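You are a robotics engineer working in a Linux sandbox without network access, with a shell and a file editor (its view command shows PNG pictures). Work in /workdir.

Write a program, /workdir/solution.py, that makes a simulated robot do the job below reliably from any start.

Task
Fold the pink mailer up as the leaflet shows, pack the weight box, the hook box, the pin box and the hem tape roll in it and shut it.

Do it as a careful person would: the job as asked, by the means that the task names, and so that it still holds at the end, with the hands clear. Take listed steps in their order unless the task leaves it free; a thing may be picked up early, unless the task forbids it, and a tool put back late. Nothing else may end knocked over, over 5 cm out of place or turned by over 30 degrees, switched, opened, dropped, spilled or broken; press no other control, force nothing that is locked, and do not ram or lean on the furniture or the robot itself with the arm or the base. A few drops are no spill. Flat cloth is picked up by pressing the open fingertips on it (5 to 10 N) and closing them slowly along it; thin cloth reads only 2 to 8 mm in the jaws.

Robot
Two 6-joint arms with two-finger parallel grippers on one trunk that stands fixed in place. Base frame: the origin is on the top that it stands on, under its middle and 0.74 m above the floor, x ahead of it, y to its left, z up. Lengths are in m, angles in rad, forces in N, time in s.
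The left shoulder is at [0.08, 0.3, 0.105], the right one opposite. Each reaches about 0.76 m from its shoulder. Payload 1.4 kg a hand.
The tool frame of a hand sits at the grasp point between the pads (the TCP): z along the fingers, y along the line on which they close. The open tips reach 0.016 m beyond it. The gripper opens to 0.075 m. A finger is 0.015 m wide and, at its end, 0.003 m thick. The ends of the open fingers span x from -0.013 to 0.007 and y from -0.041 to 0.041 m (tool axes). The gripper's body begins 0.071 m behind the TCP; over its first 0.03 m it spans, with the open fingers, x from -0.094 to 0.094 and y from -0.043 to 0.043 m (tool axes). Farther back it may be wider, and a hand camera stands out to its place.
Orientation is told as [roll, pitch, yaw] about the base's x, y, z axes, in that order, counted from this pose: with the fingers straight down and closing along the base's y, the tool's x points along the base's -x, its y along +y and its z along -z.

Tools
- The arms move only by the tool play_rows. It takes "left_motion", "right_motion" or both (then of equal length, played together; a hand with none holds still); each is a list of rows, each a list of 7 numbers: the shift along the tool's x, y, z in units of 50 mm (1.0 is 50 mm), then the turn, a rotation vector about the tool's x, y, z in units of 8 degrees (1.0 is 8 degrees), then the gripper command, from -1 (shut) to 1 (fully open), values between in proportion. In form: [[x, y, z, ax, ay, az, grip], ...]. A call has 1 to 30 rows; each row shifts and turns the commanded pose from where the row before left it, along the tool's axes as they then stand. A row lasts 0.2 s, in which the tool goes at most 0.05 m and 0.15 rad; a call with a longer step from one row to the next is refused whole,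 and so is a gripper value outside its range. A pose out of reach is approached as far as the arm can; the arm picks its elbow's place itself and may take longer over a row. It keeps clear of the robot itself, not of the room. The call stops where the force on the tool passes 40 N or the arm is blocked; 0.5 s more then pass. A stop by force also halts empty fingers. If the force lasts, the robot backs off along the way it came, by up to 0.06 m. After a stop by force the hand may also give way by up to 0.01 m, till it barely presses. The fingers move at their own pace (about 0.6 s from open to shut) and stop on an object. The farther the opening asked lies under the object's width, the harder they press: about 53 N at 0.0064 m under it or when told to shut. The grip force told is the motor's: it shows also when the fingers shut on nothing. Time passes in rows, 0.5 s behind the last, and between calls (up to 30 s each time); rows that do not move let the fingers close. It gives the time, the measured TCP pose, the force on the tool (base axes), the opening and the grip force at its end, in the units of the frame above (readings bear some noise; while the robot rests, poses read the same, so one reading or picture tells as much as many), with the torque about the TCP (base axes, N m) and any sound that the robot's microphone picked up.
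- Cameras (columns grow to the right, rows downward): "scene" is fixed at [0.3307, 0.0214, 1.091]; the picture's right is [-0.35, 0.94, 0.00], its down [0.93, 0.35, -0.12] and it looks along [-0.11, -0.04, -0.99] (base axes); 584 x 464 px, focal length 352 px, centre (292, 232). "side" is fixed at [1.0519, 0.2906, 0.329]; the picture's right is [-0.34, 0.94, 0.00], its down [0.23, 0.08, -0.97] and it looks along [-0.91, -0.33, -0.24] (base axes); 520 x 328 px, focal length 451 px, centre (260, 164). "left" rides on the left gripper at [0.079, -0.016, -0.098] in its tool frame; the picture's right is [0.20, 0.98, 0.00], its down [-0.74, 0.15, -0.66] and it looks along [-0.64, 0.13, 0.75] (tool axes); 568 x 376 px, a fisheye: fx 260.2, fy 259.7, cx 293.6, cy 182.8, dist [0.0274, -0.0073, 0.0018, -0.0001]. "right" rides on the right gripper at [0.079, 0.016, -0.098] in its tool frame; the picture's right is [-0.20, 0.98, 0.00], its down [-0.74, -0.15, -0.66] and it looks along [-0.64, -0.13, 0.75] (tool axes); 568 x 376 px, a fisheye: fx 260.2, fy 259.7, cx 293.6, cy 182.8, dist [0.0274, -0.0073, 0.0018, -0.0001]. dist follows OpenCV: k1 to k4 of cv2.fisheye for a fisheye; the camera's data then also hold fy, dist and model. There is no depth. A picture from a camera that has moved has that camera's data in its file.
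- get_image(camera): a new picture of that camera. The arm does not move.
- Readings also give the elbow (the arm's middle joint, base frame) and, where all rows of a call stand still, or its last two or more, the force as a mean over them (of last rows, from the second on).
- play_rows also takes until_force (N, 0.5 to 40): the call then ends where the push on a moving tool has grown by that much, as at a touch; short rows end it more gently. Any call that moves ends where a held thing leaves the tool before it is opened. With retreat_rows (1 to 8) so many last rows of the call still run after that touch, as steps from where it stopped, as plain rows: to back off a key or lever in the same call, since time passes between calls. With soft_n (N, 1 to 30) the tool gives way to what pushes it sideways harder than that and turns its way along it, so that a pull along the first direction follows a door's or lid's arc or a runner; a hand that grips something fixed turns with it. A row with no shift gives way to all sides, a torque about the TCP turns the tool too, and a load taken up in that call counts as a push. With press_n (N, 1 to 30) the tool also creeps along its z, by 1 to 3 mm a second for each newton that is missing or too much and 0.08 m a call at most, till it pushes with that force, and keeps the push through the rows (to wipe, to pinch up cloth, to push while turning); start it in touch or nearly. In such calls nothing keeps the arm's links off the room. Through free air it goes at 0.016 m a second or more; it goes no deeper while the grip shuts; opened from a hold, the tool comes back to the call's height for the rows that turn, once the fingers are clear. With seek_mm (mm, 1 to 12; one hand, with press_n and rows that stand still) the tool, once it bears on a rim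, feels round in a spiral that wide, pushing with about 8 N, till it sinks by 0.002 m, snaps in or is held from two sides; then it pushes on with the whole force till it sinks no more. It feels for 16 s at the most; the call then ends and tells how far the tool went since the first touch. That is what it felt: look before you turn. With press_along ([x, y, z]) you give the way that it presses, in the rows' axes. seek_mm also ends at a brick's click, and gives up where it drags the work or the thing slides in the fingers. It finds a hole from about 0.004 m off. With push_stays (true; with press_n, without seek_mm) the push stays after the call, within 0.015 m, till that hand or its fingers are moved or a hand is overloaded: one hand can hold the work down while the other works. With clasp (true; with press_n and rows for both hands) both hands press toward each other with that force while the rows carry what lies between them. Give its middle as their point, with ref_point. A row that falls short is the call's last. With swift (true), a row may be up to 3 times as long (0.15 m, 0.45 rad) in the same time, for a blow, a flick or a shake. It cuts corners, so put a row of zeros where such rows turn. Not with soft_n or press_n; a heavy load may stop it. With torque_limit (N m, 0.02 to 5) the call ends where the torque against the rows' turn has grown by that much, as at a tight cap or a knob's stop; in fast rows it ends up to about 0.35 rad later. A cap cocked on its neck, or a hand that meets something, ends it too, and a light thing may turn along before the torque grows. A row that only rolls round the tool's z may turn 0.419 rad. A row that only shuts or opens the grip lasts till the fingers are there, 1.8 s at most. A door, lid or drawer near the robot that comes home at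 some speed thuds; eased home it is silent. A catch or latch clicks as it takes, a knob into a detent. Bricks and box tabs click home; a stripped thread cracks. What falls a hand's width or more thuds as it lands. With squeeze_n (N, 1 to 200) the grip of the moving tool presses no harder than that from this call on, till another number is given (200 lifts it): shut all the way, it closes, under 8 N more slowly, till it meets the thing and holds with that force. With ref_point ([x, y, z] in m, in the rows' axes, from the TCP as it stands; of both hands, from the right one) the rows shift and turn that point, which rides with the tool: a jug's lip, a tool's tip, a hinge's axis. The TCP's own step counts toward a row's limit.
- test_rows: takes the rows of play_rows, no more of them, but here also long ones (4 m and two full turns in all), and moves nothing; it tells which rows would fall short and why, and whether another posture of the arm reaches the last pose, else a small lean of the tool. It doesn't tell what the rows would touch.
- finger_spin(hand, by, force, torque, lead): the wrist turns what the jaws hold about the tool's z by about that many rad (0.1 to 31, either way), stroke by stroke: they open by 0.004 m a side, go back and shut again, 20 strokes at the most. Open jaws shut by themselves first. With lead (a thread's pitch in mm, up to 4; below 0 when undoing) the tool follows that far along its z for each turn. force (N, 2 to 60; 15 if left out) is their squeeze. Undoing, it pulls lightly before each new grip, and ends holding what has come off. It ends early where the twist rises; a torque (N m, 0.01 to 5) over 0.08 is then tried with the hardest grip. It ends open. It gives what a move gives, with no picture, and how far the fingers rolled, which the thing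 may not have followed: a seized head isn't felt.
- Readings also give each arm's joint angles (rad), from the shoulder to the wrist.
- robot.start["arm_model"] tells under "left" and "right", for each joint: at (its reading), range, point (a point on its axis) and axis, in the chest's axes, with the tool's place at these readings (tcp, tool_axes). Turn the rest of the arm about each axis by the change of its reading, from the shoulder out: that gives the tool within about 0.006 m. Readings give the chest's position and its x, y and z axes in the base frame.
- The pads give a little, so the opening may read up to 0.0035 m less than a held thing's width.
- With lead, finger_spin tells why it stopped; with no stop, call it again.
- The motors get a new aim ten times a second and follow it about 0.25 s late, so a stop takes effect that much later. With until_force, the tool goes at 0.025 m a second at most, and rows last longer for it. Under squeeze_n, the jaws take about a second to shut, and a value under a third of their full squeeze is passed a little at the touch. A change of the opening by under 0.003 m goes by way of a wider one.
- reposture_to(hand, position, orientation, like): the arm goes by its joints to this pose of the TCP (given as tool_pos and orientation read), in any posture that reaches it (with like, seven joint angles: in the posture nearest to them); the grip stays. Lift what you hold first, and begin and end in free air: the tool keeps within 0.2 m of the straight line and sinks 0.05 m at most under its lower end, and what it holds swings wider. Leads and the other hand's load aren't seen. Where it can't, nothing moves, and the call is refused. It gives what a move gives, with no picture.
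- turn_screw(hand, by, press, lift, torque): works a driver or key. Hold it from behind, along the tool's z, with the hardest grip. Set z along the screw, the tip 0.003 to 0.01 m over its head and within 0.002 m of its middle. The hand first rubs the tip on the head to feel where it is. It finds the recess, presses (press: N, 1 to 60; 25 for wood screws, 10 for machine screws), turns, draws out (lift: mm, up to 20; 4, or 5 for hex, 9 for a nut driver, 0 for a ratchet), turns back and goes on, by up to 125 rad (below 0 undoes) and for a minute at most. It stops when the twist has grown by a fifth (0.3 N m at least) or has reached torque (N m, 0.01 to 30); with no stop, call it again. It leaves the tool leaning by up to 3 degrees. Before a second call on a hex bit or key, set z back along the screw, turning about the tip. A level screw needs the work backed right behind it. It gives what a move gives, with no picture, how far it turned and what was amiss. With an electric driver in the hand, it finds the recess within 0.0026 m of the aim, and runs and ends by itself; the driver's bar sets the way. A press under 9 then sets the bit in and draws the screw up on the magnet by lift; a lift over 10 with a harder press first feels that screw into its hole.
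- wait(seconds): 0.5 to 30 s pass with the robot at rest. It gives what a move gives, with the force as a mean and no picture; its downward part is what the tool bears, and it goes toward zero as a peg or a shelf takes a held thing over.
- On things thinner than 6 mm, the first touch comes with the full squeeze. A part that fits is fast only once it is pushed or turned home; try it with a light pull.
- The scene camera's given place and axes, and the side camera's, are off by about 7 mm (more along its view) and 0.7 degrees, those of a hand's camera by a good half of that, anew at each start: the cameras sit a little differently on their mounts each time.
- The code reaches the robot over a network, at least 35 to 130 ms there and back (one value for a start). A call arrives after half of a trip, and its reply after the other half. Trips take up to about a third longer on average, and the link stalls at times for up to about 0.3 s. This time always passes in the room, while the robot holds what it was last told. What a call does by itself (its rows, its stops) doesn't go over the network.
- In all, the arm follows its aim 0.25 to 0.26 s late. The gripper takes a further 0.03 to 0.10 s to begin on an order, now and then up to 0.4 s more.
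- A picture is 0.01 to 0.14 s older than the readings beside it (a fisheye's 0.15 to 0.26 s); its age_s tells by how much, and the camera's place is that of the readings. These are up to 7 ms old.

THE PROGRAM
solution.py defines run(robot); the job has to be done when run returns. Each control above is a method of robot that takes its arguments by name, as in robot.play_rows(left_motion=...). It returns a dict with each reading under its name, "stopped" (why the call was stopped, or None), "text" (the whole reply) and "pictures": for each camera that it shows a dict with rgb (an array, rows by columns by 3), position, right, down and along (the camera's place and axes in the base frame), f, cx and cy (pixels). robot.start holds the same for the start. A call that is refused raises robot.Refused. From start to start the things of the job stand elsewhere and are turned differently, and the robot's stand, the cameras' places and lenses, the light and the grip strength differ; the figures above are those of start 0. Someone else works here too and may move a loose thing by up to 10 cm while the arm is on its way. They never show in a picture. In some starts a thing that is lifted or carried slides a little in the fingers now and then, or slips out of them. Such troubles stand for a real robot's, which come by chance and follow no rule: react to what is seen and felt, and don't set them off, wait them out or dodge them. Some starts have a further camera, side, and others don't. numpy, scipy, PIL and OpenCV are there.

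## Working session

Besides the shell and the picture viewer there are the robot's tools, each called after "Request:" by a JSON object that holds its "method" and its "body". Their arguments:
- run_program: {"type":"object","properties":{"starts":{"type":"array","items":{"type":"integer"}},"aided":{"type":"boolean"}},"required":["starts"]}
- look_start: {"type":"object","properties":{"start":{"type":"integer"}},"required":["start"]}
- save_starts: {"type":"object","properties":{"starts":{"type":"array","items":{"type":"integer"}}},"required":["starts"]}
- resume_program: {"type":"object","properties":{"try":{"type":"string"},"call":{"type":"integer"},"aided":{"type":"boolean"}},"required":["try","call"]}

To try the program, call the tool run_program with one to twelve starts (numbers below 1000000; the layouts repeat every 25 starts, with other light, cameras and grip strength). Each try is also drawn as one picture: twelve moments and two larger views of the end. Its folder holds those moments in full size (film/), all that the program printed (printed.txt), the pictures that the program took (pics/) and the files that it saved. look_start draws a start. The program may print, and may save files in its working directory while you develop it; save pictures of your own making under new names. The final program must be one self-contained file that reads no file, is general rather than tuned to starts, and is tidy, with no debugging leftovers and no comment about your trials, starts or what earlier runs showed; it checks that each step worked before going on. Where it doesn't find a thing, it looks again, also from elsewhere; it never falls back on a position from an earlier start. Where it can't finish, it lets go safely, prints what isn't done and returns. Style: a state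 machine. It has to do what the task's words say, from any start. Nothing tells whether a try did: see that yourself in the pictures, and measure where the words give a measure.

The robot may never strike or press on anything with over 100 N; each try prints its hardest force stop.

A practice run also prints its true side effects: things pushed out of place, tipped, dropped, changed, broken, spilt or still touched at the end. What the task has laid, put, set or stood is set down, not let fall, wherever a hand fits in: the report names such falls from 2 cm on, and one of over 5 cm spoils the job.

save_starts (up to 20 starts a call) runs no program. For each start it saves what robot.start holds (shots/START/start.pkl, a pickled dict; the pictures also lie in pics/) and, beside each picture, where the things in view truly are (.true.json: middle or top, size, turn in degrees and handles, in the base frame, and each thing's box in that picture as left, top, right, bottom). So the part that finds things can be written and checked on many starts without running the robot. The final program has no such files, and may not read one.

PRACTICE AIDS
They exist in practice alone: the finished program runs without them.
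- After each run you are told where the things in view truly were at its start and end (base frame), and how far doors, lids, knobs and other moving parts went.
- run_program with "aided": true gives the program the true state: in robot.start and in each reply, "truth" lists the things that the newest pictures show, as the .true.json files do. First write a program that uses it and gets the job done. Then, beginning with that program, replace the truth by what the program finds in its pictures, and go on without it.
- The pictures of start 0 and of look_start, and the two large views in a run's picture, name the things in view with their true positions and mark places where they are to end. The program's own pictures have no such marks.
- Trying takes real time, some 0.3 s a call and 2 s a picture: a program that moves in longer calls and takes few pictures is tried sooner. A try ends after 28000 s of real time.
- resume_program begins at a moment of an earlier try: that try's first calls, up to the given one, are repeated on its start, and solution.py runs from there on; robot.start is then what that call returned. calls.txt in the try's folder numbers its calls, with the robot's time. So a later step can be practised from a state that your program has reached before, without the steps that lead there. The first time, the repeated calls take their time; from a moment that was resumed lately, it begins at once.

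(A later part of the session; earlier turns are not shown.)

Request:
{"method": "run_program", "body": {"starts": [25,29,36,33,31,26,34,47], "aided": true}}

```text
start 25: the program ran to its end; ended at 344 s after 191 calls; force stops 0; side effects: goods tray was pushed out of place; picture: runs/067_start25/film.png
truly, at the start (base frame, m): pink mailer middle [0.092, -0.106, 0.002], turned 45.0 degrees; weight box middle [0.339, 0.238, 0.014], turned -42.0 degrees; pink mailer inside top [0.089, -0.103, 0.003], turned 45.0 degrees; hook box middle [0.41, 0.164, 0.015], turned -49.0 degrees; pin box middle [0.395, 0.292, 0.014], turned -44.0 degrees; hem tape roll middle [0.466, 0.219, 0.015], turned -46.0 degrees; notions order tray middle [0.402, 0.228, 0.005], turned -46.0 degrees; bobbin cover middle [0.481, 0.403, 0.018], turned 45.0 degrees; thread guide post middle [0.431, 0.445, 0.027], turned 45.0 degrees; bobbin case middle [0.544, 0.332, 0.007], turned 45.0 degrees; pin rack middle [0.484, 0.442, 0.009], turned 45.0 degrees; spool felt middle [0.528, 0.45, 0.015], turned 45.0 degrees; spool pin middle [0.481, 0.495, 0.051], turned 45.0 degrees; wound bobbin middle [0.594, 0.382, 0.006], turned 45.0 degrees; hem guide middle [0.629, 0.31, 0.008], turned 45.0 degrees; pink mailer right front ear middle [0.247, -0.086, 0.002], turned to -0.0 degrees (shut 90.0, open 0.0)
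truly, at the end (base frame, m): pink mailer middle [0.279, -0.029, 0.002], turned -158.0 degrees; weight box middle [0.391, 0.261, 0.014], turned -30.0 degrees; pink mailer inside top [0.28, -0.032, 0.004], turned -158.0 degrees; hook box middle [0.475, 0.203, 0.015], turned -38.0 degrees; pin box middle [0.435, 0.326, 0.014], turned -32.0 degrees; hem tape roll middle [0.52, 0.268, 0.015], turned -35.0 degrees; pink mailer tuck flap middle [0.385, -0.291, -0.003], turned to -0.0 degrees (shut 90.0, open 0.0); pink mailer lid middle [0.35, -0.206, 0.0], turned to -1.0 degrees (shut 90.0, open 0.0); notions order tray middle [0.455, 0.265, 0.005], turned -34.0 degrees; pink mailer right lid wing middle [0.248, -0.249, 0.0], turned to 0.5 degrees (shut 90.0, open 0.0); thread guide post middle [0.431, 0.445, 0.027], turned 45.0 degrees; bobbin cover middle [0.481, 0.403, 0.018], turned 45.0 degrees; pink mailer left front ear middle [0.365, 0.088, 0.03], turned to -7.6 degrees (shut 90.0, open 0.0); pink mailer left lid wing middle [0.454, -0.165, -0.001], turned to 1.0 degrees (shut 90.0, open 0.0); pink mailer back wall middle [0.315, -0.118, 0.002], turned to -0.7 degrees (shut 90.0, open 0.0); pin rack middle [0.484, 0.442, 0.009], turned 45.0 degrees
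truly, parts that move: pink mailer right front ear turns from 90 (shut) to 0 (open) degrees: -0 at the start, -19.8 to -0 on the way, -7.6 at the end; pink mailer right outer wall turns from 90 (shut) to 0 (open) degrees: 0 at the start, -0.1 to 0.2 on the way, -0.1 at the end; pink mailer right wall top turns from 90 (shut) to 0 (open) degrees: 0 at the start, 0 to 0 on the way, 0 at the end; pink mailer right inner wall turns from 90 (shut) to 0 (open) degrees: 0 at the start, 0 to 0 on the way, 0 at the end; pink mailer right back ear turns from 90 (shut) to 0 (open) degrees: 0 at the start, 0 to 0.1 on the way, 0.1 at the end; pink mailer front wall turns from 90 (shut) to 0 (open) degrees: 0 at the start, 0 to 143.6 on the way, 74.6 at the end; pink mailer back wall turns from 90 (shut) to 0 (open) degrees: -0 at the start, -2.3 to 1.3 on the way, -0.7 at the end; pink mailer right lid wing turns from 90 (shut) to 0 (open) degrees: 0 at the start, -0.1 to 4 on the way, 0.5 at the end

start 29: the program ran to its end; ended at 459 s after 268 calls; force stops 0; side effects: none; picture: runs/067_start29/film.png
truly, at the start (base frame, m): pink mailer middle [0.233, 0.035, 0.002], turned 45.0 degrees; weight box middle [0.544, 0.328, 0.014], turned -137.0 degrees; pink mailer inside top [0.231, 0.038, 0.003], turned 45.0 degrees; hook box middle [0.465, 0.264, 0.015], turned -144.0 degrees; pin box middle [0.593, 0.267, 0.014], turned -139.0 degrees; hem tape roll middle [0.514, 0.202, 0.015], turned -141.0 degrees; pink mailer right inner wall middle [0.376, 0.178, 0.002], turned to 0.0 degrees (shut 90.0, open 0.0); notions order tray middle [0.529, 0.265, 0.005], turned -141.0 degrees; pink mailer right wall top middle [0.351, 0.153, 0.002], turned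 to 0.0 degrees (shut 90.0, open 0.0); pink mailer right back ear middle [0.253, 0.19, 0.002], turned to 0.0 degrees (shut 90.0, open 0.0); pink mailer right outer wall middle [0.326, 0.128, 0.002], turned to 0.0 degrees (shut 90.0, open 0.0); pink mailer right lid wing middle [0.176, 0.25, 0.002], turned to 0.0 degrees (shut 90.0, open 0.0); pink mailer right front ear middle [0.388, 0.055, 0.002], turned to -0.0 degrees (shut 90.0, open 0.0); pink mailer left front ear middle [0.213, -0.119, 0.002], turned to -0.0 degrees (shut 90.0, open 0.0); pink mailer front wall middle [0.301, -0.033, 0.002], turned to 0.0 degrees (shut 90.0, open 0.0); pink mailer back wall middle [0.165, 0.104, 0.002], turned to -0.0 degrees (shut 90.0, open 0.0)
truly, at the end (base frame, m): pink mailer middle [0.207, -0.081, 0.002], turned -100.0 degrees; weight box middle [0.544, 0.328, 0.014], turned -137.0 degrees; pink mailer inside top [0.211, -0.081, 0.003], turned -100.0 degrees; hook box middle [0.465, 0.264, 0.015], turned -144.0 degrees; pin box middle [0.593, 0.267, 0.014], turned -139.0 degrees; hem tape roll middle [0.514, 0.202, 0.015], turned -141.0 degrees; pink mailer right lid wing middle [0.315, -0.212, 0.109], turned to 0.9 degrees (shut 90.0, open 0.0); pink mailer tuck flap middle [0.397, -0.113, 0.172], turned to -1.0 degrees (shut 90.0, open 0.0); pink mailer lid middle [0.333, -0.102, 0.108], turned to -27.6 degrees (shut 90.0, open 0.0); pink mailer right back ear middle [0.236, -0.187, 0.04], turned to 78.9 degrees (shut 90.0, open 0.0); pink mailer right wall top middle [0.179, -0.245, 0.002], turned to 0.0 degrees (shut 90.0, open 0.0); pink mailer right inner wall middle [0.173, -0.28, 0.002], turned to 0.0 degrees (shut 90.0, open 0.0); pink mailer back wall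 middle [0.28, -0.093, 0.033], turned to 72.6 degrees (shut 90.0, open 0.0); pink mailer right outer wall middle [0.185, -0.21, 0.002], turned to 0.3 degrees (shut 90.0, open 0.0); pink mailer right front ear middle [0.154, -0.165, 0.035], turned to 95.3 degrees (shut 90.0, open 0.0); notions order tray middle [0.529, 0.265, 0.005], turned -141.0 degrees
truly, parts that move: pink mailer right inner wall turns from 90 (shut) to 0 (open) degrees: 0 at the start, 0 to 0 on the way, 0 at the end; pink mailer right wall top turns from 90 (shut) to 0 (open) degrees: 0 at the start, 0 to 0 on the way, 0 at the end; pink mailer right back ear turns from 90 (shut) to 0 (open) degrees: 0 at the start, -9.3 to 141.8 on the way, 78.9 at the end; pink mailer right outer wall turns from 90 (shut) to 0 (open) degrees: 0 at the start, -0.1 to 9.5 on the way, 0.3 at the end; pink mailer right lid wing turns from 90 (shut) to 0 (open) degrees: 0 at the start, 0 to 2.2 on the way, 0.9 at the end; pink mailer right front ear turns from 90 (shut) to 0 (open) degrees: -0 at the start, -71.1 to 170.2 on the way, 95.3 at the end; pink mailer left front ear turns from 90 (shut) to 0 (open) degrees: -0 at the start, -71.1 to 155.2 on the way, 86.8 at the end; pink mailer front wall turns from 90 (shut) to 0 (open) degrees: 0 at the start, 0 to 159 on the way, 85.1 at the end

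start 36: the program ran to its end; ended at 850 s after 503 calls; force stops 0; side effects: none; picture: runs/067_start36/film.png
truly, at the start (base frame, m): pink mailer middle [0.14, 0.09, 0.002], turned 90.0 degrees; weight box middle [0.162, 0.475, 0.014], turned 96.0 degrees; pink mailer inside top [0.136, 0.09, 0.003], turned 90.0 degrees; hook box middle [0.159, 0.577, 0.015], turned 89.0 degrees; pin box middle [0.084, 0.473, 0.014], turned 94.0 degrees; hem tape roll middle [0.08, 0.575, 0.015], turned 92.0 degrees; pink mailer right front ear middle [0.235, 0.214, 0.002], turned to -0.0 degrees (shut 90.0, open 0.0); pink mailer right inner wall middle [0.14, 0.292, 0.002], turned to 0.0 degrees (shut 90.0, open 0.0); pink mailer right wall top middle [0.14, 0.257, 0.002], turned to 0.0 degrees (shut 90.0, open 0.0); pink mailer front wall middle [0.236, 0.09, 0.002], turned to 0.0 degrees (shut 90.0, open 0.0); pink mailer right outer wall middle [0.14, 0.221, 0.002], turned to 0.0 degrees (shut 90.0, open 0.0); pink mailer left front ear middle [0.235, -0.034, 0.002], turned to -0.0 degrees (shut 90.0, open 0.0); pink mailer left inner wall middle [0.14, -0.112, 0.002], turned to 0.0 degrees (shut 90.0, open 0.0); pink mailer left wall top middle [0.14, -0.077, 0.002], turned to 0.0 degrees (shut 90.0, open 0.0); notions order tray middle [0.121, 0.525, 0.005], turned 92.0 degrees; pink mailer right back ear middle [0.045, 0.214, 0.002], turned to 0.0 degrees (shut 90.0, open 0.0)
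truly, at the end (base frame, m): pink mailer middle [0.162, -0.017, 0.002], turned -89.0 degrees; weight box middle [0.194, 0.021, 0.012], turned -87.0 degrees; pink mailer inside top [0.166, -0.017, 0.003], turned -89.0 degrees; hook box middle [0.196, -0.06, 0.013], turned -90.0 degrees; pin box middle [0.13, 0.013, 0.012], turned -90.0 degrees; hem tape roll middle [0.138, -0.057, 0.013], turned 12.0 degrees; pink mailer right wall top middle [0.163, -0.112, 0.067], turned to 80.7 degrees (shut 90.0, open 0.0); pink mailer right back ear middle [0.198, -0.112, 0.032], turned to 89.6 degrees (shut 90.0, open 0.0); pink mailer right outer wall middle [0.163, -0.116, 0.034], turned to 89.6 degrees (shut 90.0, open 0.0); pink mailer right inner wall middle [0.163, -0.108, 0.036], turned to 98.6 degrees (shut 90.0, open 0.0); pink mailer right lid wing middle [0.163, -0.104, 0.04], turned to 89.1 degrees (shut 90.0, open 0.0); pink mailer left back ear middle [0.195, 0.079, 0.032], turned to 89.6 degrees (shut 90.0, open 0.0); pink mailer left wall top middle [0.16, 0.078, 0.067], turned to 81.5 degrees (shut 90.0, open 0.0); pink mailer left outer wall middle [0.16, 0.081, 0.034], turned to 89.6 degrees (shut 90.0, open 0.0); pink mailer right front ear middle [0.126, -0.113, 0.035], turned to 89.6 degrees (shut 90.0, open 0.0); pink mailer left inner wall middle [0.16, 0.074, 0.036], turned to 97.8 degrees (shut 90.0, open 0.0)
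truly, parts that move: pink mailer right front ear turns from 90 (shut) to 0 (open) degrees: -0 at the start, -76.1 to 168.7 on the way, 89.6 at the end; pink mailer right inner wall turns from 90 (shut) to 0 (open) degrees: 0 at the start, 0 to 110.2 on the way, 98.6 at the end; pink mailer right wall top turns from 90 (shut) to 0 (open) degrees: 0 at the start, 0 to 98.3 on the way, 80.7 at the end; pink mailer front wall turns from 90 (shut) to 0 (open) degrees: 0 at the start, -1 to 160.4 on the way, 86.2 at the end; pink mailer right outer wall turns from 90 (shut) to 0 (open) degrees: 0 at the start, 0 to 90.5 on the way, 89.6 at the end; pink mailer left front ear turns from 90 (shut) to 0 (open) degrees: -0 at the start, -76.1 to 153.3 on the way, 89.5 at the end; pink mailer left inner wall turns from 90 (shut) to 0 (open) degrees: 0 at the start, 0 to 108.7 on the way, 97.8 at the end; pink mailer left wall top turns from 90 (shut) to 0 (open) degrees: 0 at the start, 0 to 98.7 on the way, 81.5 at the end

start 33: the program ran to its end; ended at 564 s after 346 calls; force stops 0; side effects: none; picture: runs/067_start33/film.png
truly, at the start (base frame, m): pink mailer middle [0.127, -0.141, 0.002], turned 45.0 degrees; weight box middle [0.388, 0.194, 0.014], turned 149.0 degrees; pink mailer inside top [0.124, -0.139, 0.003], turned 45.0 degrees; hook box middle [0.304, 0.253, 0.015], turned 142.0 degrees; pin box middle [0.343, 0.13, 0.014], turned 147.0 degrees; hem tape roll middle [0.259, 0.188, 0.015], turned 145.0 degrees; thread guide post middle [0.467, 0.41, 0.027], turned 45.0 degrees; notions order tray middle [0.324, 0.191, 0.005], turned 145.0 degrees; bobbin cover middle [0.516, 0.368, 0.018], turned 45.0 degrees; pin rack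 middle [0.52, 0.407, 0.009], turned 45.0 degrees; bobbin case middle [0.58, 0.297, 0.007], turned 45.0 degrees; spool pin middle [0.516, 0.46, 0.051], turned 45.0 degrees; spool felt middle [0.563, 0.414, 0.015], turned 45.0 degrees; pink mailer right front ear middle [0.282, -0.121, 0.002], turned to -0.0 degrees (shut 90.0, open 0.0); pink mailer front wall middle [0.195, -0.209, 0.002], turned to 0.0 degrees (shut 90.0, open 0.0); wound bobbin middle [0.629, 0.346, 0.006], turned 45.0 degrees
truly, at the end (base frame, m): pink mailer middle [0.235, -0.105, 0.002], turned -135.0 degrees; weight box middle [0.388, 0.194, 0.014], turned 149.0 degrees; pink mailer inside top [0.238, -0.108, 0.003], turned -135.0 degrees; hook box middle [0.304, 0.253, 0.015], turned 142.0 degrees; pin box middle [0.343, 0.13, 0.014], turned 147.0 degrees; hem tape roll middle [0.259, 0.188, 0.015], turned 145.0 degrees; pink mailer tuck flap middle [0.398, -0.266, 0.126], turned to 0.1 degrees (shut 90.0, open 0.0); pink mailer right lid wing middle [0.261, -0.287, 0.088], turned to 1.0 degrees (shut 90.0, open 0.0); pink mailer lid middle [0.339, -0.208, 0.088], turned to -42.5 degrees (shut 90.0, open 0.0); pink mailer left lid wing middle [0.418, -0.129, 0.088], turned to 0.4 degrees (shut 90.0, open 0.0); notions order tray middle [0.324, 0.191, 0.005], turned 145.0 degrees; pink mailer back wall middle [0.29, -0.159, 0.032], turned to 67.2 degrees (shut 90.0, open 0.0); pink mailer right back ear middle [0.2, -0.212, 0.041], turned to 78.4 degrees (shut 90.0, open 0.0); thread guide post middle [0.467, 0.41, 0.027], turned 45.0 degrees; bobbin cover middle [0.516, 0.368, 0.018], turned 45.0 degrees; pink mailer left back ear middle [0.338, -0.072, 0.041], turned to 87.5 degrees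 (shut 90.0, open 0.0)
truly, parts that move: pink mailer right front ear turns from 90 (shut) to 0 (open) degrees: -0 at the start, -52.9 to 159.9 on the way, 89 at the end; pink mailer front wall turns from 90 (shut) to 0 (open) degrees: 0 at the start, 0 to 153.4 on the way, 83.2 at the end; pink mailer right outer wall turns from 90 (shut) to 0 (open) degrees: 0 at the start, 0 to 8.9 on the way, 0.2 at the end; pink mailer right back ear turns from 90 (shut) to 0 (open) degrees: 0 at the start, 0 to 142.3 on the way, 78.4 at the end; pink mailer right wall top turns from 90 (shut) to 0 (open) degrees: 0 at the start, 0 to 0 on the way, 0 at the end; pink mailer right inner wall turns from 90 (shut) to 0 (open) degrees: 0 at the start, 0 to 0 on the way, -0 at the end; pink mailer back wall turns from 90 (shut) to 0 (open) degrees: -0 at the start, -0.2 to 131.1 on the way, 67.2 at the end; pink mailer right lid wing turns from 90 (shut) to 0 (open) degrees: 0 at the start, 0 to 1.4 on the way, 1 at the end

start 31: the program ran to its end; ended at 487 s after 277 calls; force stops 1, the hardest at 40 N; side effects: none; picture: runs/067_start31/film.png
truly, at the start (base frame, m): pink mailer middle [0.163, -0.035, 0.002], turned 45.0 degrees; weight box middle [0.377, 0.382, 0.014], turned -78.0 degrees; pink mailer inside top [0.16, -0.033, 0.003], turned 45.0 degrees; hook box middle [0.391, 0.281, 0.015], turned -85.0 degrees; pin box middle [0.454, 0.393, 0.014], turned -80.0 degrees; hem tape roll middle [0.469, 0.292, 0.015], turned -82.0 degrees; notions order tray middle [0.422, 0.337, 0.005], turned -82.0 degrees; pink mailer right inner wall middle [0.306, 0.108, 0.002], turned to 0.0 degrees (shut 90.0, open 0.0); bobbin cover middle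 [0.552, 0.474, 0.018], turned 45.0 degrees; thread guide post middle [0.502, 0.516, 0.027], turned 45.0 degrees; bobbin case middle [0.615, 0.403, 0.007], turned 45.0 degrees; pink mailer right wall top middle [0.281, 0.083, 0.002], turned to 0.0 degrees (shut 90.0, open 0.0); pink mailer front wall middle [0.231, -0.103, 0.002], turned to 0.0 degrees (shut 90.0, open 0.0); pin rack middle [0.555, 0.513, 0.009], turned 45.0 degrees; pink mailer left front ear middle [0.143, -0.19, 0.002], turned to -0.0 degrees (shut 90.0, open 0.0); pink mailer right outer wall middle [0.255, 0.057, 0.002], turned to 0.0 degrees (shut 90.0, open 0.0)
truly, at the end (base frame, m): pink mailer middle [0.275, -0.087, 0.002], turned -129.0 degrees; weight box middle [0.376, 0.383, 0.014], turned -78.0 degrees; pink mailer inside top [0.278, -0.089, 0.003], turned -129.0 degrees; hook box middle [0.389, 0.281, 0.015], turned -85.0 degrees; pin box middle [0.453, 0.393, 0.014], turned -81.0 degrees; hem tape roll middle [0.468, 0.292, 0.015], turned -83.0 degrees; pink mailer right lid wing middle [0.298, -0.249, 0.113], turned to -0.9 degrees (shut 90.0, open 0.0); pink mailer tuck flap middle [0.413, -0.2, 0.182], turned to -1.1 degrees (shut 90.0, open 0.0); pink mailer lid middle [0.368, -0.163, 0.113], turned to -25.4 degrees (shut 90.0, open 0.0); pink mailer right back ear middle [0.245, -0.194, 0.039], turned to 75.2 degrees (shut 90.0, open 0.0); notions order tray middle [0.421, 0.337, 0.005], turned -83.0 degrees; pink mailer back wall middle [0.331, -0.132, 0.033], turned to 75.7 degrees (shut 90.0, open 0.0); pink mailer left lid wing middle [0.439, -0.077, 0.113], turned to 0.2 degrees (shut 90.0, open 0.0); pink mailer right outer wall middle [0.192, -0.188, 0.002], turned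 to 0.1 degrees (shut 90.0, open 0.0); pink mailer right wall top middle [0.169, -0.215, 0.002], turned to 0.4 degrees (shut 90.0, open 0.0); pink mailer right front ear middle [0.189, -0.137, 0.032], turned to 93.0 degrees (shut 90.0, open 0.0)
truly, parts that move: pink mailer right inner wall turns from 90 (shut) to 0 (open) degrees: 0 at the start, 0 to 0.4 on the way, 0.3 at the end; pink mailer right wall top turns from 90 (shut) to 0 (open) degrees: 0 at the start, 0 to 0.6 on the way, 0.4 at the end; pink mailer front wall turns from 90 (shut) to 0 (open) degrees: 0 at the start, -0.9 to 158.1 on the way, 91.2 at the end; pink mailer left front ear turns from 90 (shut) to 0 (open) degrees: -0 at the start, -68.4 to 147.1 on the way, 87.5 at the end; pink mailer right outer wall turns from 90 (shut) to 0 (open) degrees: 0 at the start, 0 to 8.9 on the way, 0.1 at the end; pink mailer back wall turns from 90 (shut) to 0 (open) degrees: -0 at the start, -0 to 140.2 on the way, 75.7 at the end; pink mailer right front ear turns from 90 (shut) to 0 (open) degrees: -0 at the start, -68.4 to 165.2 on the way, 93 at the end; pink mailer left outer wall turns from 90 (shut) to 0 (open) degrees: 0 at the start, 0 to 90.6 on the way, 38.4 at the end

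start 26: the program ran to its end; ended at 559 s after 333 calls; force stops 0; side effects: none; picture: runs/067_start26/film.png
truly, at the start (base frame, m): pink mailer middle [0.127, -0.071, 0.002], turned 45.0 degrees; weight box middle [0.376, 0.249, 0.014], turned 64.0 degrees; pink mailer inside top [0.124, -0.068, 0.003], turned 45.0 degrees; hook box middle [0.427, 0.337, 0.015], turned 57.0 degrees; pin box middle [0.309, 0.288, 0.014], turned 62.0 degrees; hem tape roll middle [0.359, 0.377, 0.015], turned 60.0 degrees; notions order tray middle [0.368, 0.313, 0.005], turned 60.0 degrees; bobbin cover middle [0.516, 0.438, 0.018], turned 45.0 degrees; thread guide post middle [0.467, 0.481, 0.027], turned 45.0 degrees; bobbin case middle [0.58, 0.368, 0.007], turned 45.0 degrees; pin rack middle [0.52, 0.477, 0.009], turned 45.0 degrees; spool felt middle [0.563, 0.485, 0.015], turned 45.0 degrees; spool pin middle [0.516, 0.53, 0.051], turned 45.0 degrees; pink mailer right inner wall middle [0.27, 0.072, 0.002], turned to 0.0 degrees (shut 90.0, open 0.0); pink mailer front wall middle [0.195, -0.139, 0.002], turned to 0.0 degrees (shut 90.0, open 0.0); hem guide middle [0.664, 0.346, 0.008], turned 45.0 degrees
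truly, at the end (base frame, m): pink mailer middle [0.314, 0.062, 0.002], turned -58.0 degrees; weight box middle [0.331, 0.288, 0.014], turned 47.0 degrees; pink mailer inside top [0.318, 0.064, 0.003], turned -58.0 degrees; hook box middle [0.407, 0.357, 0.015], turned 39.0 degrees; pin box middle [0.279, 0.345, 0.014], turned 45.0 degrees; hem tape roll middle [0.354, 0.415, 0.015], turned 42.0 degrees; pink mailer left lid wing middle [0.327, 0.201, 0.128], turned to 5.1 degrees (shut 90.0, open 0.0); pink mailer tuck flap middle [0.409, 0.121, 0.214], turned to -0.0 degrees (shut 90.0, open 0.0); pink mailer lid middle [0.387, 0.107, 0.126], turned to -12.8 degrees (shut 90.0, open 0.0); notions order tray middle [0.342, 0.352, 0.005], turned 42.0 degrees; pink mailer left wall top middle [0.264, 0.143, 0.067], turned to 89.6 degrees (shut 90.0, open 0.0); pink mailer left back ear middle [0.296, 0.163, 0.034], turned to 89.5 degrees (shut 90.0, open 0.0); pink mailer left outer wall middle [0.262, 0.146, 0.034], turned to 89.5 degrees (shut 90.0, open 0.0); pink mailer left inner wall middle [0.266, 0.14, 0.035], turned to 89.7 degrees (shut 90.0, open 0.0); pink mailer back wall middle [0.37, 0.097, 0.034], turned to 86.5 degrees (shut 90.0, open 0.0); pink mailer left front ear middle [0.232, 0.123, 0.035], turned to 89.5 degrees (shut 90.0, open 0.0)
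truly, parts that move: pink mailer right inner wall turns from 90 (shut) to 0 (open) degrees: 0 at the start, 0 to 111.1 on the way, 107.9 at the end; pink mailer front wall turns from 90 (shut) to 0 (open) degrees: 0 at the start, 0 to 158.4 on the way, 86 at the end; pink mailer right outer wall turns from 90 (shut) to 0 (open) degrees: 0 at the start, 0 to 90.4 on the way, 89.8 at the end; pink mailer right front ear turns from 90 (shut) to 0 (open) degrees: -0 at the start, -69.6 to 159.2 on the way, 89.6 at the end; pink mailer right wall top turns from 90 (shut) to 0 (open) degrees: 0 at the start, 0 to 99 on the way, 69.7 at the end; pink mailer back wall turns from 90 (shut) to 0 (open) degrees: -0 at the start, -0.2 to 135.1 on the way, 86.5 at the end; pink mailer right back ear turns from 90 (shut) to 0 (open) degrees: 0 at the start, -1.6 to 141.5 on the way, 89.6 at the end; pink mailer left outer wall turns from 90 (shut) to 0 (open) degrees: 0 at the start, 0 to 90.6 on the way, 89.5 at the end

start 34: the program ran to its end; ended at 1032 s after 675 calls; force stops 0; side effects: goods tray was pushed out of place; picture: runs/067_start34/film.png
truly, at the start (base frame, m): pink mailer middle [0.092, -0.106, 0.002], turned 45.0 degrees; weight box middle [0.418, 0.119, 0.014], turned 113.0 degrees; pink mailer inside top [0.089, -0.103, 0.003], turned 45.0 degrees; hook box middle [0.384, 0.215, 0.015], turned 106.0 degrees; pin box middle [0.345, 0.093, 0.014], turned 111.0 degrees; hem tape roll middle [0.31, 0.189, 0.015], turned 109.0 degrees; bobbin cover middle [0.481, 0.403, 0.018], turned 45.0 degrees; thread guide post middle [0.431, 0.445, 0.027], turned 45.0 degrees; notions order tray middle [0.365, 0.154, 0.005], turned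 109.0 degrees; bobbin case middle [0.544, 0.332, 0.007], turned 45.0 degrees; pin rack middle [0.484, 0.442, 0.009], turned 45.0 degrees; spool felt middle [0.528, 0.45, 0.015], turned 45.0 degrees; spool pin middle [0.481, 0.495, 0.051], turned 45.0 degrees; wound bobbin middle [0.594, 0.382, 0.006], turned 45.0 degrees; hem guide middle [0.629, 0.31, 0.008], turned 45.0 degrees; pink mailer right front ear middle [0.247, -0.086, 0.002], turned to -0.0 degrees (shut 90.0, open 0.0)
truly, at the end (base frame, m): pink mailer middle [0.192, 0.038, 0.002], turned -78.0 degrees; weight box middle [0.216, 0.084, 0.012], turned 108.0 degrees; pink mailer inside top [0.196, 0.038, 0.003], turned -78.0 degrees; hook box middle [0.232, 0.005, 0.013], turned -79.0 degrees; pin box middle [0.159, 0.065, 0.012], turned 102.0 degrees; hem tape roll middle [0.173, -0.003, 0.013], turned 26.0 degrees; notions order tray middle [0.354, 0.3, 0.005], turned 98.0 degrees; thread guide post middle [0.431, 0.445, 0.027], turned 45.0 degrees; bobbin cover middle [0.481, 0.403, 0.018], turned 45.0 degrees; pink mailer left back ear middle [0.206, 0.138, 0.032], turned to 89.6 degrees (shut 90.0, open 0.0); pink mailer left wall top middle [0.173, 0.131, 0.067], turned to 89.5 degrees (shut 90.0, open 0.0); pink mailer left outer wall middle [0.172, 0.134, 0.034], turned to 89.6 degrees (shut 90.0, open 0.0); pink mailer left lid wing middle [0.174, 0.123, 0.04], turned to 89.1 degrees (shut 90.0, open 0.0); pink mailer left inner wall middle [0.173, 0.127, 0.035], turned to 89.9 degrees (shut 90.0, open 0.0); bobbin case middle [0.544, 0.332, 0.007], turned 45.0 degrees; pin rack middle [0.484, 0.442, 0.009], turned 45.0 degrees
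truly, parts that move: pink mailer right front ear turns from 90 (shut) to 0 (open) degrees: -0 at the start, -35.9 to 164.6 on the way, 89.6 at the end; pink mailer right outer wall turns from 90 (shut) to 0 (open) degrees: 0 at the start, -0.1 to 90.4 on the way, 89.6 at the end; pink mailer right wall top turns from 90 (shut) to 0 (open) degrees: 0 at the start, 0 to 98.6 on the way, 81.2 at the end; pink mailer right inner wall turns from 90 (shut) to 0 (open) degrees: 0 at the start, 0 to 109.3 on the way, 98.1 at the end; pink mailer right back ear turns from 90 (shut) to 0 (open) degrees: 0 at the start, 0 to 143.9 on the way, 89.6 at the end; pink mailer front wall turns from 90 (shut) to 0 (open) degrees: 0 at the start, 0 to 148.9 on the way, 87.3 at the end; pink mailer back wall turns from 90 (shut) to 0 (open) degrees: -0 at the start, -0.9 to 129.9 on the way, 91.1 at the end; pink mailer right lid wing turns from 90 (shut) to 0 (open) degrees: 0 at the start, -4.1 to 152 on the way, 89.1 at the end

start 47: the program ran to its end; ended at 545 s after 337 calls; force stops 0; side effects: none; picture: runs/067_start47/film.png
truly, at the start (base frame, m): pink mailer middle [0.233, 0.035, 0.002], turned 45.0 degrees; weight box middle [0.455, 0.407, 0.014], turned 66.0 degrees; pink mailer inside top [0.231, 0.038, 0.003], turned 45.0 degrees; hook box middle [0.503, 0.497, 0.015], turned 59.0 degrees; pin box middle [0.386, 0.444, 0.014], turned 64.0 degrees; hem tape roll middle [0.434, 0.534, 0.015], turned 62.0 degrees; pink mailer left front ear middle [0.213, -0.119, 0.002], turned to -0.0 degrees (shut 90.0, open 0.0); pink mailer front wall middle [0.301, -0.033, 0.002], turned to 0.0 degrees (shut 90.0, open 0.0); notions order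 tray middle [0.445, 0.47, 0.005], turned 62.0 degrees; leaflet middle [-0.091, 0.426, 0.133], turned 54.0 degrees; pink mailer right front ear middle [0.388, 0.055, 0.002], turned to -0.0 degrees (shut 90.0, open 0.0); pink mailer left outer wall middle [0.141, -0.057, 0.002], turned to 0.0 degrees (shut 90.0, open 0.0); pink mailer left wall top middle [0.115, -0.083, 0.002], turned to 0.0 degrees (shut 90.0, open 0.0); pink mailer left inner wall middle [0.09, -0.108, 0.002], turned to 0.0 degrees (shut 90.0, open 0.0); thread guide post middle [0.573, 0.587, 0.027], turned 45.0 degrees; pink mailer right lid wing middle [0.176, 0.25, 0.002], turned to 0.0 degrees (shut 90.0, open 0.0)
truly, at the end (base frame, m): pink mailer middle [0.273, 0.0, 0.002], turned -59.0 degrees; weight box middle [0.455, 0.407, 0.014], turned 66.0 degrees; pink mailer inside top [0.276, 0.002, 0.003], turned -59.0 degrees; hook box middle [0.503, 0.497, 0.015], turned 59.0 degrees; pin box middle [0.386, 0.444, 0.014], turned 64.0 degrees; hem tape roll middle [0.434, 0.534, 0.015], turned 62.0 degrees; pink mailer left lid wing middle [0.32, 0.159, 0.101], turned to -1.3 degrees (shut 90.0, open 0.0); pink mailer right inner wall middle [0.355, -0.135, 0.041], turned to 5.8 degrees (shut 90.0, open 0.0); pink mailer tuck flap middle [0.441, 0.103, 0.152], turned to -1.0 degrees (shut 90.0, open 0.0); pink mailer right wall top middle [0.358, -0.139, 0.006], turned to 93.0 degrees (shut 90.0, open 0.0); pink mailer right front ear middle [0.296, -0.109, 0.032], turned to 68.1 degrees (shut 90.0, open 0.0); pink mailer lid middle [0.377, 0.064, 0.101], turned to -50.0 degrees (shut 90.0, open 0.0); pink mailer right outer wall middle [0.341, -0.112, 0.002], turned to 0.5 degrees (shut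 90.0, open 0.0); pink mailer left back ear middle [0.256, 0.101, 0.035], turned to 89.5 degrees (shut 90.0, open 0.0); pink mailer right back ear middle [0.361, -0.068, 0.035], turned to 71.5 degrees (shut 90.0, open 0.0); pink mailer left wall top middle [0.223, 0.081, 0.067], turned to 83.1 degrees (shut 90.0, open 0.0)
truly, parts that move: pink mailer left front ear turns from 90 (shut) to 0 (open) degrees: -0 at the start, -55.2 to 155.5 on the way, 89.6 at the end; pink mailer front wall turns from 90 (shut) to 0 (open) degrees: 0 at the start, 0 to 154.3 on the way, 91.1 at the end; pink mailer right front ear turns from 90 (shut) to 0 (open) degrees: -0 at the start, -55.2 to 159.5 on the way, 68.1 at the end; pink mailer left outer wall turns from 90 (shut) to 0 (open) degrees: 0 at the start, 0 to 90.9 on the way, 89.6 at the end; pink mailer left wall top turns from 90 (shut) to 0 (open) degrees: 0 at the start, -0.3 to 98.6 on the way, 83.1 at the end; pink mailer left inner wall turns from 90 (shut) to 0 (open) degrees: 0 at the start, -0.3 to 109.2 on the way, 96.2 at the end; pink mailer right lid wing turns from 90 (shut) to 0 (open) degrees: 0 at the start, 0 to 17 on the way, 3.7 at the end; pink mailer right back ear turns from 90 (shut) to 0 (open) degrees: 0 at the start, 0 to 134.4 on the way, 71.5 at the end
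```

```bash
cd /workdir/src; for n in 25 29 36 33; do echo "== $n"; cat ../runs/067_start$n/out.txt | grep -vE "^   (stroke|press|way|legs|hold|grip|backstop|carry|seen)" | sed -E 's/ +/ /g; s/\[ /[/g; s/ \]/]/g; s/ t=[0-9]+\]/]/; s/ tilt 0//; s/([0-9])\.[0-9]?([] ])/\1\2/g' | cut -c1-170; done
```

```text
== 25
survey the table
 @ 0 0 0
 gauge [-2 -1] -1 edges 35 0.86 [-1, 0, 0, -1, -2, 2] [-2, -1, 3, 0, -2, 4]
 spot 44 weight box scene [96 -10] 0.52 [418 69 5]
 spot 44 hook box scene [-5 -4] 0.82 [416 -34 5]
 spot 44 pin box scene [-4 -5] 0.78 [496 67 5]
 spot 44 hem tape roll scene [-5 -3] 0 [494 -35 5]
fold up the front wall
 @ 1 44 74
 [96] {'lfe': -8} [196, -135] 43 fw=85 lfe=-8 rfe=-8
fold up the back wall
 @ 2 96 151
 station 24 52 [195 -55] 245 [25, 17]
 [106] [201, -141] 43 fw=102
 [115] [221, -87] -172 fw=85
 [140] OFF [4 -2] -0 [200, -56] -115 
fold up the back wall
 @ 2 148 251
 station 26 88 [275 -35] 200 [23, 42]
 [174] OFF [4 -2] -0 [279, -28] -158 
 [182] OFF [4 -1] 0 [279, -29] -158 tilt 7 fw=76
LEFT ['fold up the back wall']
 [182] END [279, -29] -158 tilt 7 fw=76 bw=-2 lid=-3 lfe=-8 rfe=-8
 [('weig', [-212, -227, 14], 0), ('hook', [-269, -142, 15], 0), ('pin ', [-278, -271, 14], 0), ('hem ', [-335, -185, 15], 0)]
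 [189] OFF [3 -2] 0 [279, -29] -158 
== 29
survey the table
 @ 0 0 0
 gauge [2 -2] -0 edges 43 0.79 [0, 0, 1, -3, 2, -1] [-1, 1, 0, 1, -1, 2]
 spot 42 weight box scene [6 -1] 0.67 [427 -13 5]
 spot 42 hook box scene [5 0] 0.93 [326 -2 5]
 spot 42 pin box scene [5 -2] 0.95 [419 -91 5]
fold up the front wall
 @ 1 42 70
 [87] {'lfe': 35} [304, -36] 45 fw=93 lfe=-37 rfe=-37
fold up the back wall
 @ 2 87 132
 station 42 67 [215 5] 245 [22, 33]
 [91] {'lfe': 35} [304, -36] 45 
 [96] {'lfe': 35} [308, -39] 45 fw=102
 [101] {'lfe': 35} [213, -7] -115 
 [105] {'lfe': 35} [213, -7] -115 fw=93
 [110] {'lfe': 36} [213, -7] -115 
 [122] {'lfe': 37} [213, -7] -115 bw=75 lid=-25
fold in the right front ear
 @ 3 122 208
 station 3 26 [280 5] 275 [15, 0]
 [126] {'lfe': 38} [213, -7] -115 
 [131] {'lfe': 39} [216, -9] -114 fw=86
 [136] {'lfe': 39} [273, 6] -85 bw=70
 [139] {'lfe': 39} [273, 6] -85 
 [145] {'lfe': 38, 'rfe': -9} [275, 8] -84 rfe=96
fold in the right back ear
 @ 4 145 242
 station 10 31 [276 5] 275 [31, 0]
 [148] {'lfe': 38, 'rfe': -9} [275, 8] -84 
 [154] {'lfe': 39, 'rfe': -9} [276, 8] -84 bw=64 rbe=79
fold in the left front ear
 @ 5 154 262
 station 1 12 [278 7] 275 [12, 0]
 [158] {'lfe': 36} [276, 8] -84 
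 [162] {'lfe': 36} [276, 8] -84 
 [167] {'lfe': 38} [274, 8] -84 
 [170] {'lfe': 53} [275, 8] -84 lfe=-51
 [176] [275, 8] -84 lfe=-37
fold in the left front ear
 @ 5 176 291
 station 1 18 [275 7] 275 [18, 0]
 [185] [276, 8] -84 lfe=87
fold in the left back ear
 @ 6 185 308
 station 34 44 [270 -75] 285 [35, 0]
 [199] [268, -74] -74 tilt 1 bw=57 lbe=79
roll in the left wall
 @ 7 199 335
 station 39 49 [250 -65] 240 [25, 11]
 [219] [257, -70] -120 bw=89
 [248] OFF [-26 56] -35 {'rbe': -26, 'liw': 35, 'bw': 10, 'lwt': -15} [196, -88] -92 tilt 1 bw=80 lbe=85 low=70 lwt=60 liw=10 llw=-10 rbe=106
roll in the left wall
 @ 7 248 435
 station 28 41 [254 -65] 232 [22, 18]
 [252] {'rbe': -22} [204, -84] -97 llw=-3
 in ['fold_flap', 'enter', 'refer']
 the mailer has moved
 [259] [207, -81] -100 bw=73 rbe=79
LEFT ['roll in the left wall']
 [264] END [207, -81] -100 fw=85 bw=73 lid=-28 lfe=87 lbe=85 low=70 lwt=59 liw=10 llw=-3 rfe=95 rbe=79
 [('weig', [-461, 261, 14], 0), ('hook', [-385, 194, 15], 0), ('pin ', [-410, 320, 14], 0), ('hem ', [-332, 253, 15], 0)]
 [267] {'low': -19, 'liw': 34, 'lwt': -17} [207, -81] -100 
== 36
survey the table
 @ 0 0 0
 gauge [0 -2] -0 edges 28 0.77 [0, 0, 1, -1, -1, 0] [0, 1, 1, 0, 2, -1]
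fold up the front wall
 @ 1 42 68
 [79] [227, 86] 89 fw=95 lfe=-42 rfe=-42
fold up the back wall
 @ 2 79 130
 station 35 66 [195 -15] 245 [21, 34]
 [88] [224, 85] 89 fw=86
 [128] [196, -13] -115 bw=75 lid=-24
fold in the right front ear
 @ 3 128 223
 station 5 28 [220 5] 290 [17, 0]
 [151] {'rfe': -9} [225, 16] -69 rfe=95
fold in the right back ear
 @ 4 151 258
 station 13 35 [222 13] 290 [35, 0]
 [154] {'rfe': -9} [225, 16] -69 
 [160] {'rfe': -9} [223, 14] -70 bw=64 rbe=80
fold in the left front ear
 @ 5 160 276
 station 2 25 [220 11] 290 [25, 0]
 [164] {'rfe': -10} [223, 14] -70 
 [168] {'rfe': -10} [223, 14] -70 
 [182] [224, 14] -71 lfe=86
fold in the left back ear
 @ 6 182 310
 station 21 39 [230 -115] 270 [28, 2]
 [213] {'lbe': 9} [230, -112] -90 lbe=77
roll in the left wall
 @ 7 213 348
 station 35 57 [230 -5] 240 [23, 18]
 [218] {'lbe': 9} [234, -7] -120 
 [222] {'lbe': 9} [234, -7] -120 
 [234] [235, -7] -121 bw=88
 ! 251 None ['heard: click, click']
 [255] OFF [-1 17] -3 {'liw': -8, 'lwt': 8} [222, -12] -115 lbe=90 low=90 lwt=81 liw=98 rbe=88
roll in the right wall
 @ 8 255 408
 station 18 37 [230 50] 300 [27, 0]
 [259] {'liw': -8, 'lwt': 8} [222, -12] -115 rbe=80
 [263] {'liw': -8, 'lwt': 8} [222, -12] -115 
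 [268] {'liw': -10, 'lwt': 8} [221, -13] -115 
 [272] {'liw': -10, 'lwt': 9} [227, 54] -60 
 [276] {'liw': -10, 'lwt': 9} [227, 54] -60 
 ! 300 None ['heard: click, click']
 [304] {'rwt': 9, 'riw': -9, 'liw': -9} [227, 56] -59 rfe=90 rbe=90 row=90 rwt=81 riw=99
set the box near the tray
 @ 9 304 486
 station 1 53 [225 -20] 270 [0, 2, 4, 1, 37]
 [309] {'liw': -9, 'lwt': 8} [221, -20] -89 
 [313] {'liw': -8, 'lwt': 8} [221, -20] -89 
pack the weight box
 @ 10 313 494
 spot 316 weight box left [-0 7] 0.88 [-495 -55 5]
 [321] {'rwt': 9, 'riw': -9, 'liw': -8, 'lwt': 8} [221, -20] -89 
pack the hook box
 @ 11 323 521
 spot 326 hook box left [0 8] 1 [-597 -57 5]
 [332] {'rwt': 9, 'riw': -9, 'liw': -8, 'lwt': 8} [221, -20] -89 
push the first two boxes back
 @ 12 334 559
 [337] {'rwt': 9, 'riw': -9, 'liw': -8, 'lwt': 8} [221, -20] -89 
 [341] {'rwt': 9, 'riw': -9, 'liw': -8, 'lwt': 8} [221, -20] -89 
pack the pin box
 @ 13 341 570
 spot 345 pin box left [-1 6] 1.09 [-494 -135 5]
 [350] {'rwt': 9, 'riw': -9, 'liw': -8, 'lwt': 8} [221, -20] -89 
pack the hem tape roll
 @ 14 352 604
 spot 355 hem tape roll left [-2 9] 0.95 [-596 -138 5]
 [361] {'rwt': 9, 'riw': -9, 'liw': -8, 'lwt': 8} [221, -20] -89 
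set the box between the arms
 @ 15 363 643
 station 1 58 [224 -22] 270 [29, 29, 0, 0]
fold the right lid wing
 @ 16 363 643
 [366] {'rwt': 9, 'liw': -8, 'lwt': 8} [221, -20] -89 
 [371] OFF [5 9] -4 {'rwt': 9, 'riw': -9, 'lwt': 8} [205, -22] -89 tilt 1 lid=-8 tf=10
 [375] OFF [4 8] -6 {'rlw': -8, 'rwt': 9, 'riw': -9, 'lwt': 8} [204, -22] -89 
 [379] {'rwt': 9, 'riw': -9} [204, -21] -89 
 [383] {'rwt': 9, 'riw': -9} [198, -18] -91 rlw=16
 [387] {'rwt': 9, 'riw': -9} [198, -18] -91 rlw=71
 [391] {'rwt': 9, 'riw': -9} [198, -18] -91 rlw=117
 [401] {'rlw': 18, 'rwt': 9, 'riw': -9} [198, -18] -91 rlw=84
fold the left lid wing
 @ 17 401 696
 [405] {'rlw': 16, 'rwt': 9, 'riw': -9} [198, -18] -91 lid=-15
 [410] {'rlw': 16, 'rwt': 9, 'riw': -9, 'lwt': 8} [198, -18] -91 
 [415] {'rlw': 15, 'rwt': 9, 'liw': -8, 'lwt': 8} [186, -16] -91 tilt 1 lid=-6
 [419] {'rlw': 15, 'rwt': 9, 'liw': -8, 'lwt': 8} [184, -17] -92 
 [423] {'rlw': 15, 'liw': -8, 'lwt': 8} [184, -17] -92 
 [427] {'rlw': 15, 'liw': -8, 'lwt': 8, 'llw': 10} [180, -18] -90 llw=22
 [431] {'rlw': 17, 'liw': -8, 'lwt': 8} [180, -18] -90 llw=77
 [436] {'rlw': 19, 'liw': -8, 'lwt': 8} [180, -18] -90 llw=120
 [446] {'rlw': 18, 'liw': -8, 'lwt': 8} [179, -18] -90 llw=86
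fold the tuck flap
 @ 18 446 755
 [450] {'rlw': 18, 'liw': -8, 'lwt': 8} [179, -18] -90 lid=-15
 [455] {'rlw': 18, 'rwt': 9, 'riw': -9} [179, -18] -90 
 [462] {'rlw': 17, 'rwt': 9, 'riw': -9} [173, -17] -90 lid=9 tf=50
shut the lid
 @ 19 462 786
 [465] {'rlw': 17, 'rwt': 9, 'riw': -9, 'lwt': 8} [173, -17] -90 
 [469] {'rlw': 13, 'rwt': 9, 'riw': -9, 'lwt': 8} [173, -17] -90 lid=47 tf=73 rlw=88
 [472] {'rlw': 13, 'rwt': 9, 'lwt': 8} [173, -17] -90 
 [494] {'rlw': 12, 'rwt': 9, 'riw': -9} [162, -17] -89 lid=91 tf=89
LEFT []
 [494] END [162, -17] -89 fw=86 bw=91 lid=91 tf=89 lfe=90 lbe=90 low=90 lwt=81 liw=98 llw=88 rfe=90 rbe=90 row=90 rwt=81 riw=99 rlw=89
 [('weig', [-37, 33, 12], 0), ('hook', [44, 33, 13], 0), ('pin ', [-31, -31, 12], 0), ('hem ', [40, -25, 13], 0)]
 [501] {'rlw': 12, 'rwt': 9, 'riw': -9} [162, -17] -89 
== 33
survey the table
 @ 0 0 0
 gauge [11 2] 0 edges 34 0.97 [1, 0, 1, 0, -1, 0] [0, -1, 1, -3, 0, 2]
 spot 44 hook box scene [-4 2] 0.65 [404 153 5]
fold up the front wall
 @ 1 44 73
 [81] [218, -189] 43 fw=90 lfe=-27 rfe=-27
fold up the back wall
 @ 2 81 133
 station 41 81 [195 -115] 230 [37, 35]
 [90] [221, -191] 42 fw=101
 [98] [184, -136] 128 fw=90
 [107] [183, -137] 128 fw=86
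 [132] [175, -102] -116 bw=67 lid=-42
fold in the right front ear
 @ 3 132 224
 station 4 20 [280 -55] 305 [7, 0]
 [146] [272, -64] -56 rfe=-47
 [155] [272, -61] -55 rfe=90
fold in the right back ear
 @ 4 155 263
 station 9 38 [230 -135] 270 [27, 0]
 [169] {'rbe': 11} [214, -135] -90 bw=51 rbe=79
fold in the left front ear
 @ 5 169 293
 station 3 23 [290 -135] 285 [11, 0]
 [175] {'rbe': 9} [283, -138] -75 tilt 1 
 [179] {'rbe': 9} [283, -138] -75 
 [183] {'rbe': 9} [283, -138] -75 
 [188] {'rbe': 8} [283, -138] -75 
 [197] [283, -138] -75 lfe=87
fold in the left back ear
 @ 6 197 333
 station 26 52 [270 -175] 300 [35, 0]
 [201] {'rbe': 8} [283, -138] -75 
 [205] {'rbe': 9} [283, -138] -75 
 [210] {'rbe': 9} [283, -138] -75 
 [215] {'rbe': 9} [262, -177] -60 tilt 1 
 [218] {'rbe': 9} [262, -177] -60 tilt 1 
 [224] [263, -181] -61 lbe=88
roll in the left wall
 @ 7 224 370
 station 32 66 [290 -125] 285 [50, 3]
 [241] [273, -136] -73 tilt 5 rbe=84
 [245] [247, -142] -74 tilt 1 bw=85
 [274] {'liw': -20, 'lfe': 12} [250, -146] -75 lfe=80 lbe=82 low=18 liw=64
roll in the left wall
 @ 7 274 452
 station 23 41 [250 -105] 225 [21, 3]
 [278] {'lwt': 22, 'liw': -20, 'lfe': 13} [250, -146] -75 lwt=51 rbe=79
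 [282] {'lwt': 21, 'liw': -19, 'lfe': 13} [250, -146] -75 bw=67
 [287] {'lwt': 20, 'liw': -17, 'lfe': 14} [253, -145] -75 
 [292] {'lwt': 19, 'liw': -17, 'lfe': 12} [235, -106] -135 tilt 2 
 [296] {'lwt': 19, 'liw': -16, 'lfe': 13} [235, -106] -135 
 [308] {'lwt': 18, 'liw': -16} [237, -108] -135 bw=91
 [337] {'lwt': 29, 'liw': 45, 'lfe': 24} [235, -105] -135 tilt 1 lfe=69 lbe=88
LEFT ['roll in the left wall']
 [337] END [235, -105] -135 tilt 1 fw=83 bw=73 lid=-43 lfe=69 lbe=88 low=17 lwt=48 liw=60 rfe=89 rbe=78
 [('weig', [-320, -103, 14], 0), ('hook', [-302, -204, 15], 0), ('pin ', [-243, -90, 14], 0), ('hem ', [-224, -190, 15], 0)]
 [344] {'liw': 48, 'lfe': 24} [235, -105] -135 
```

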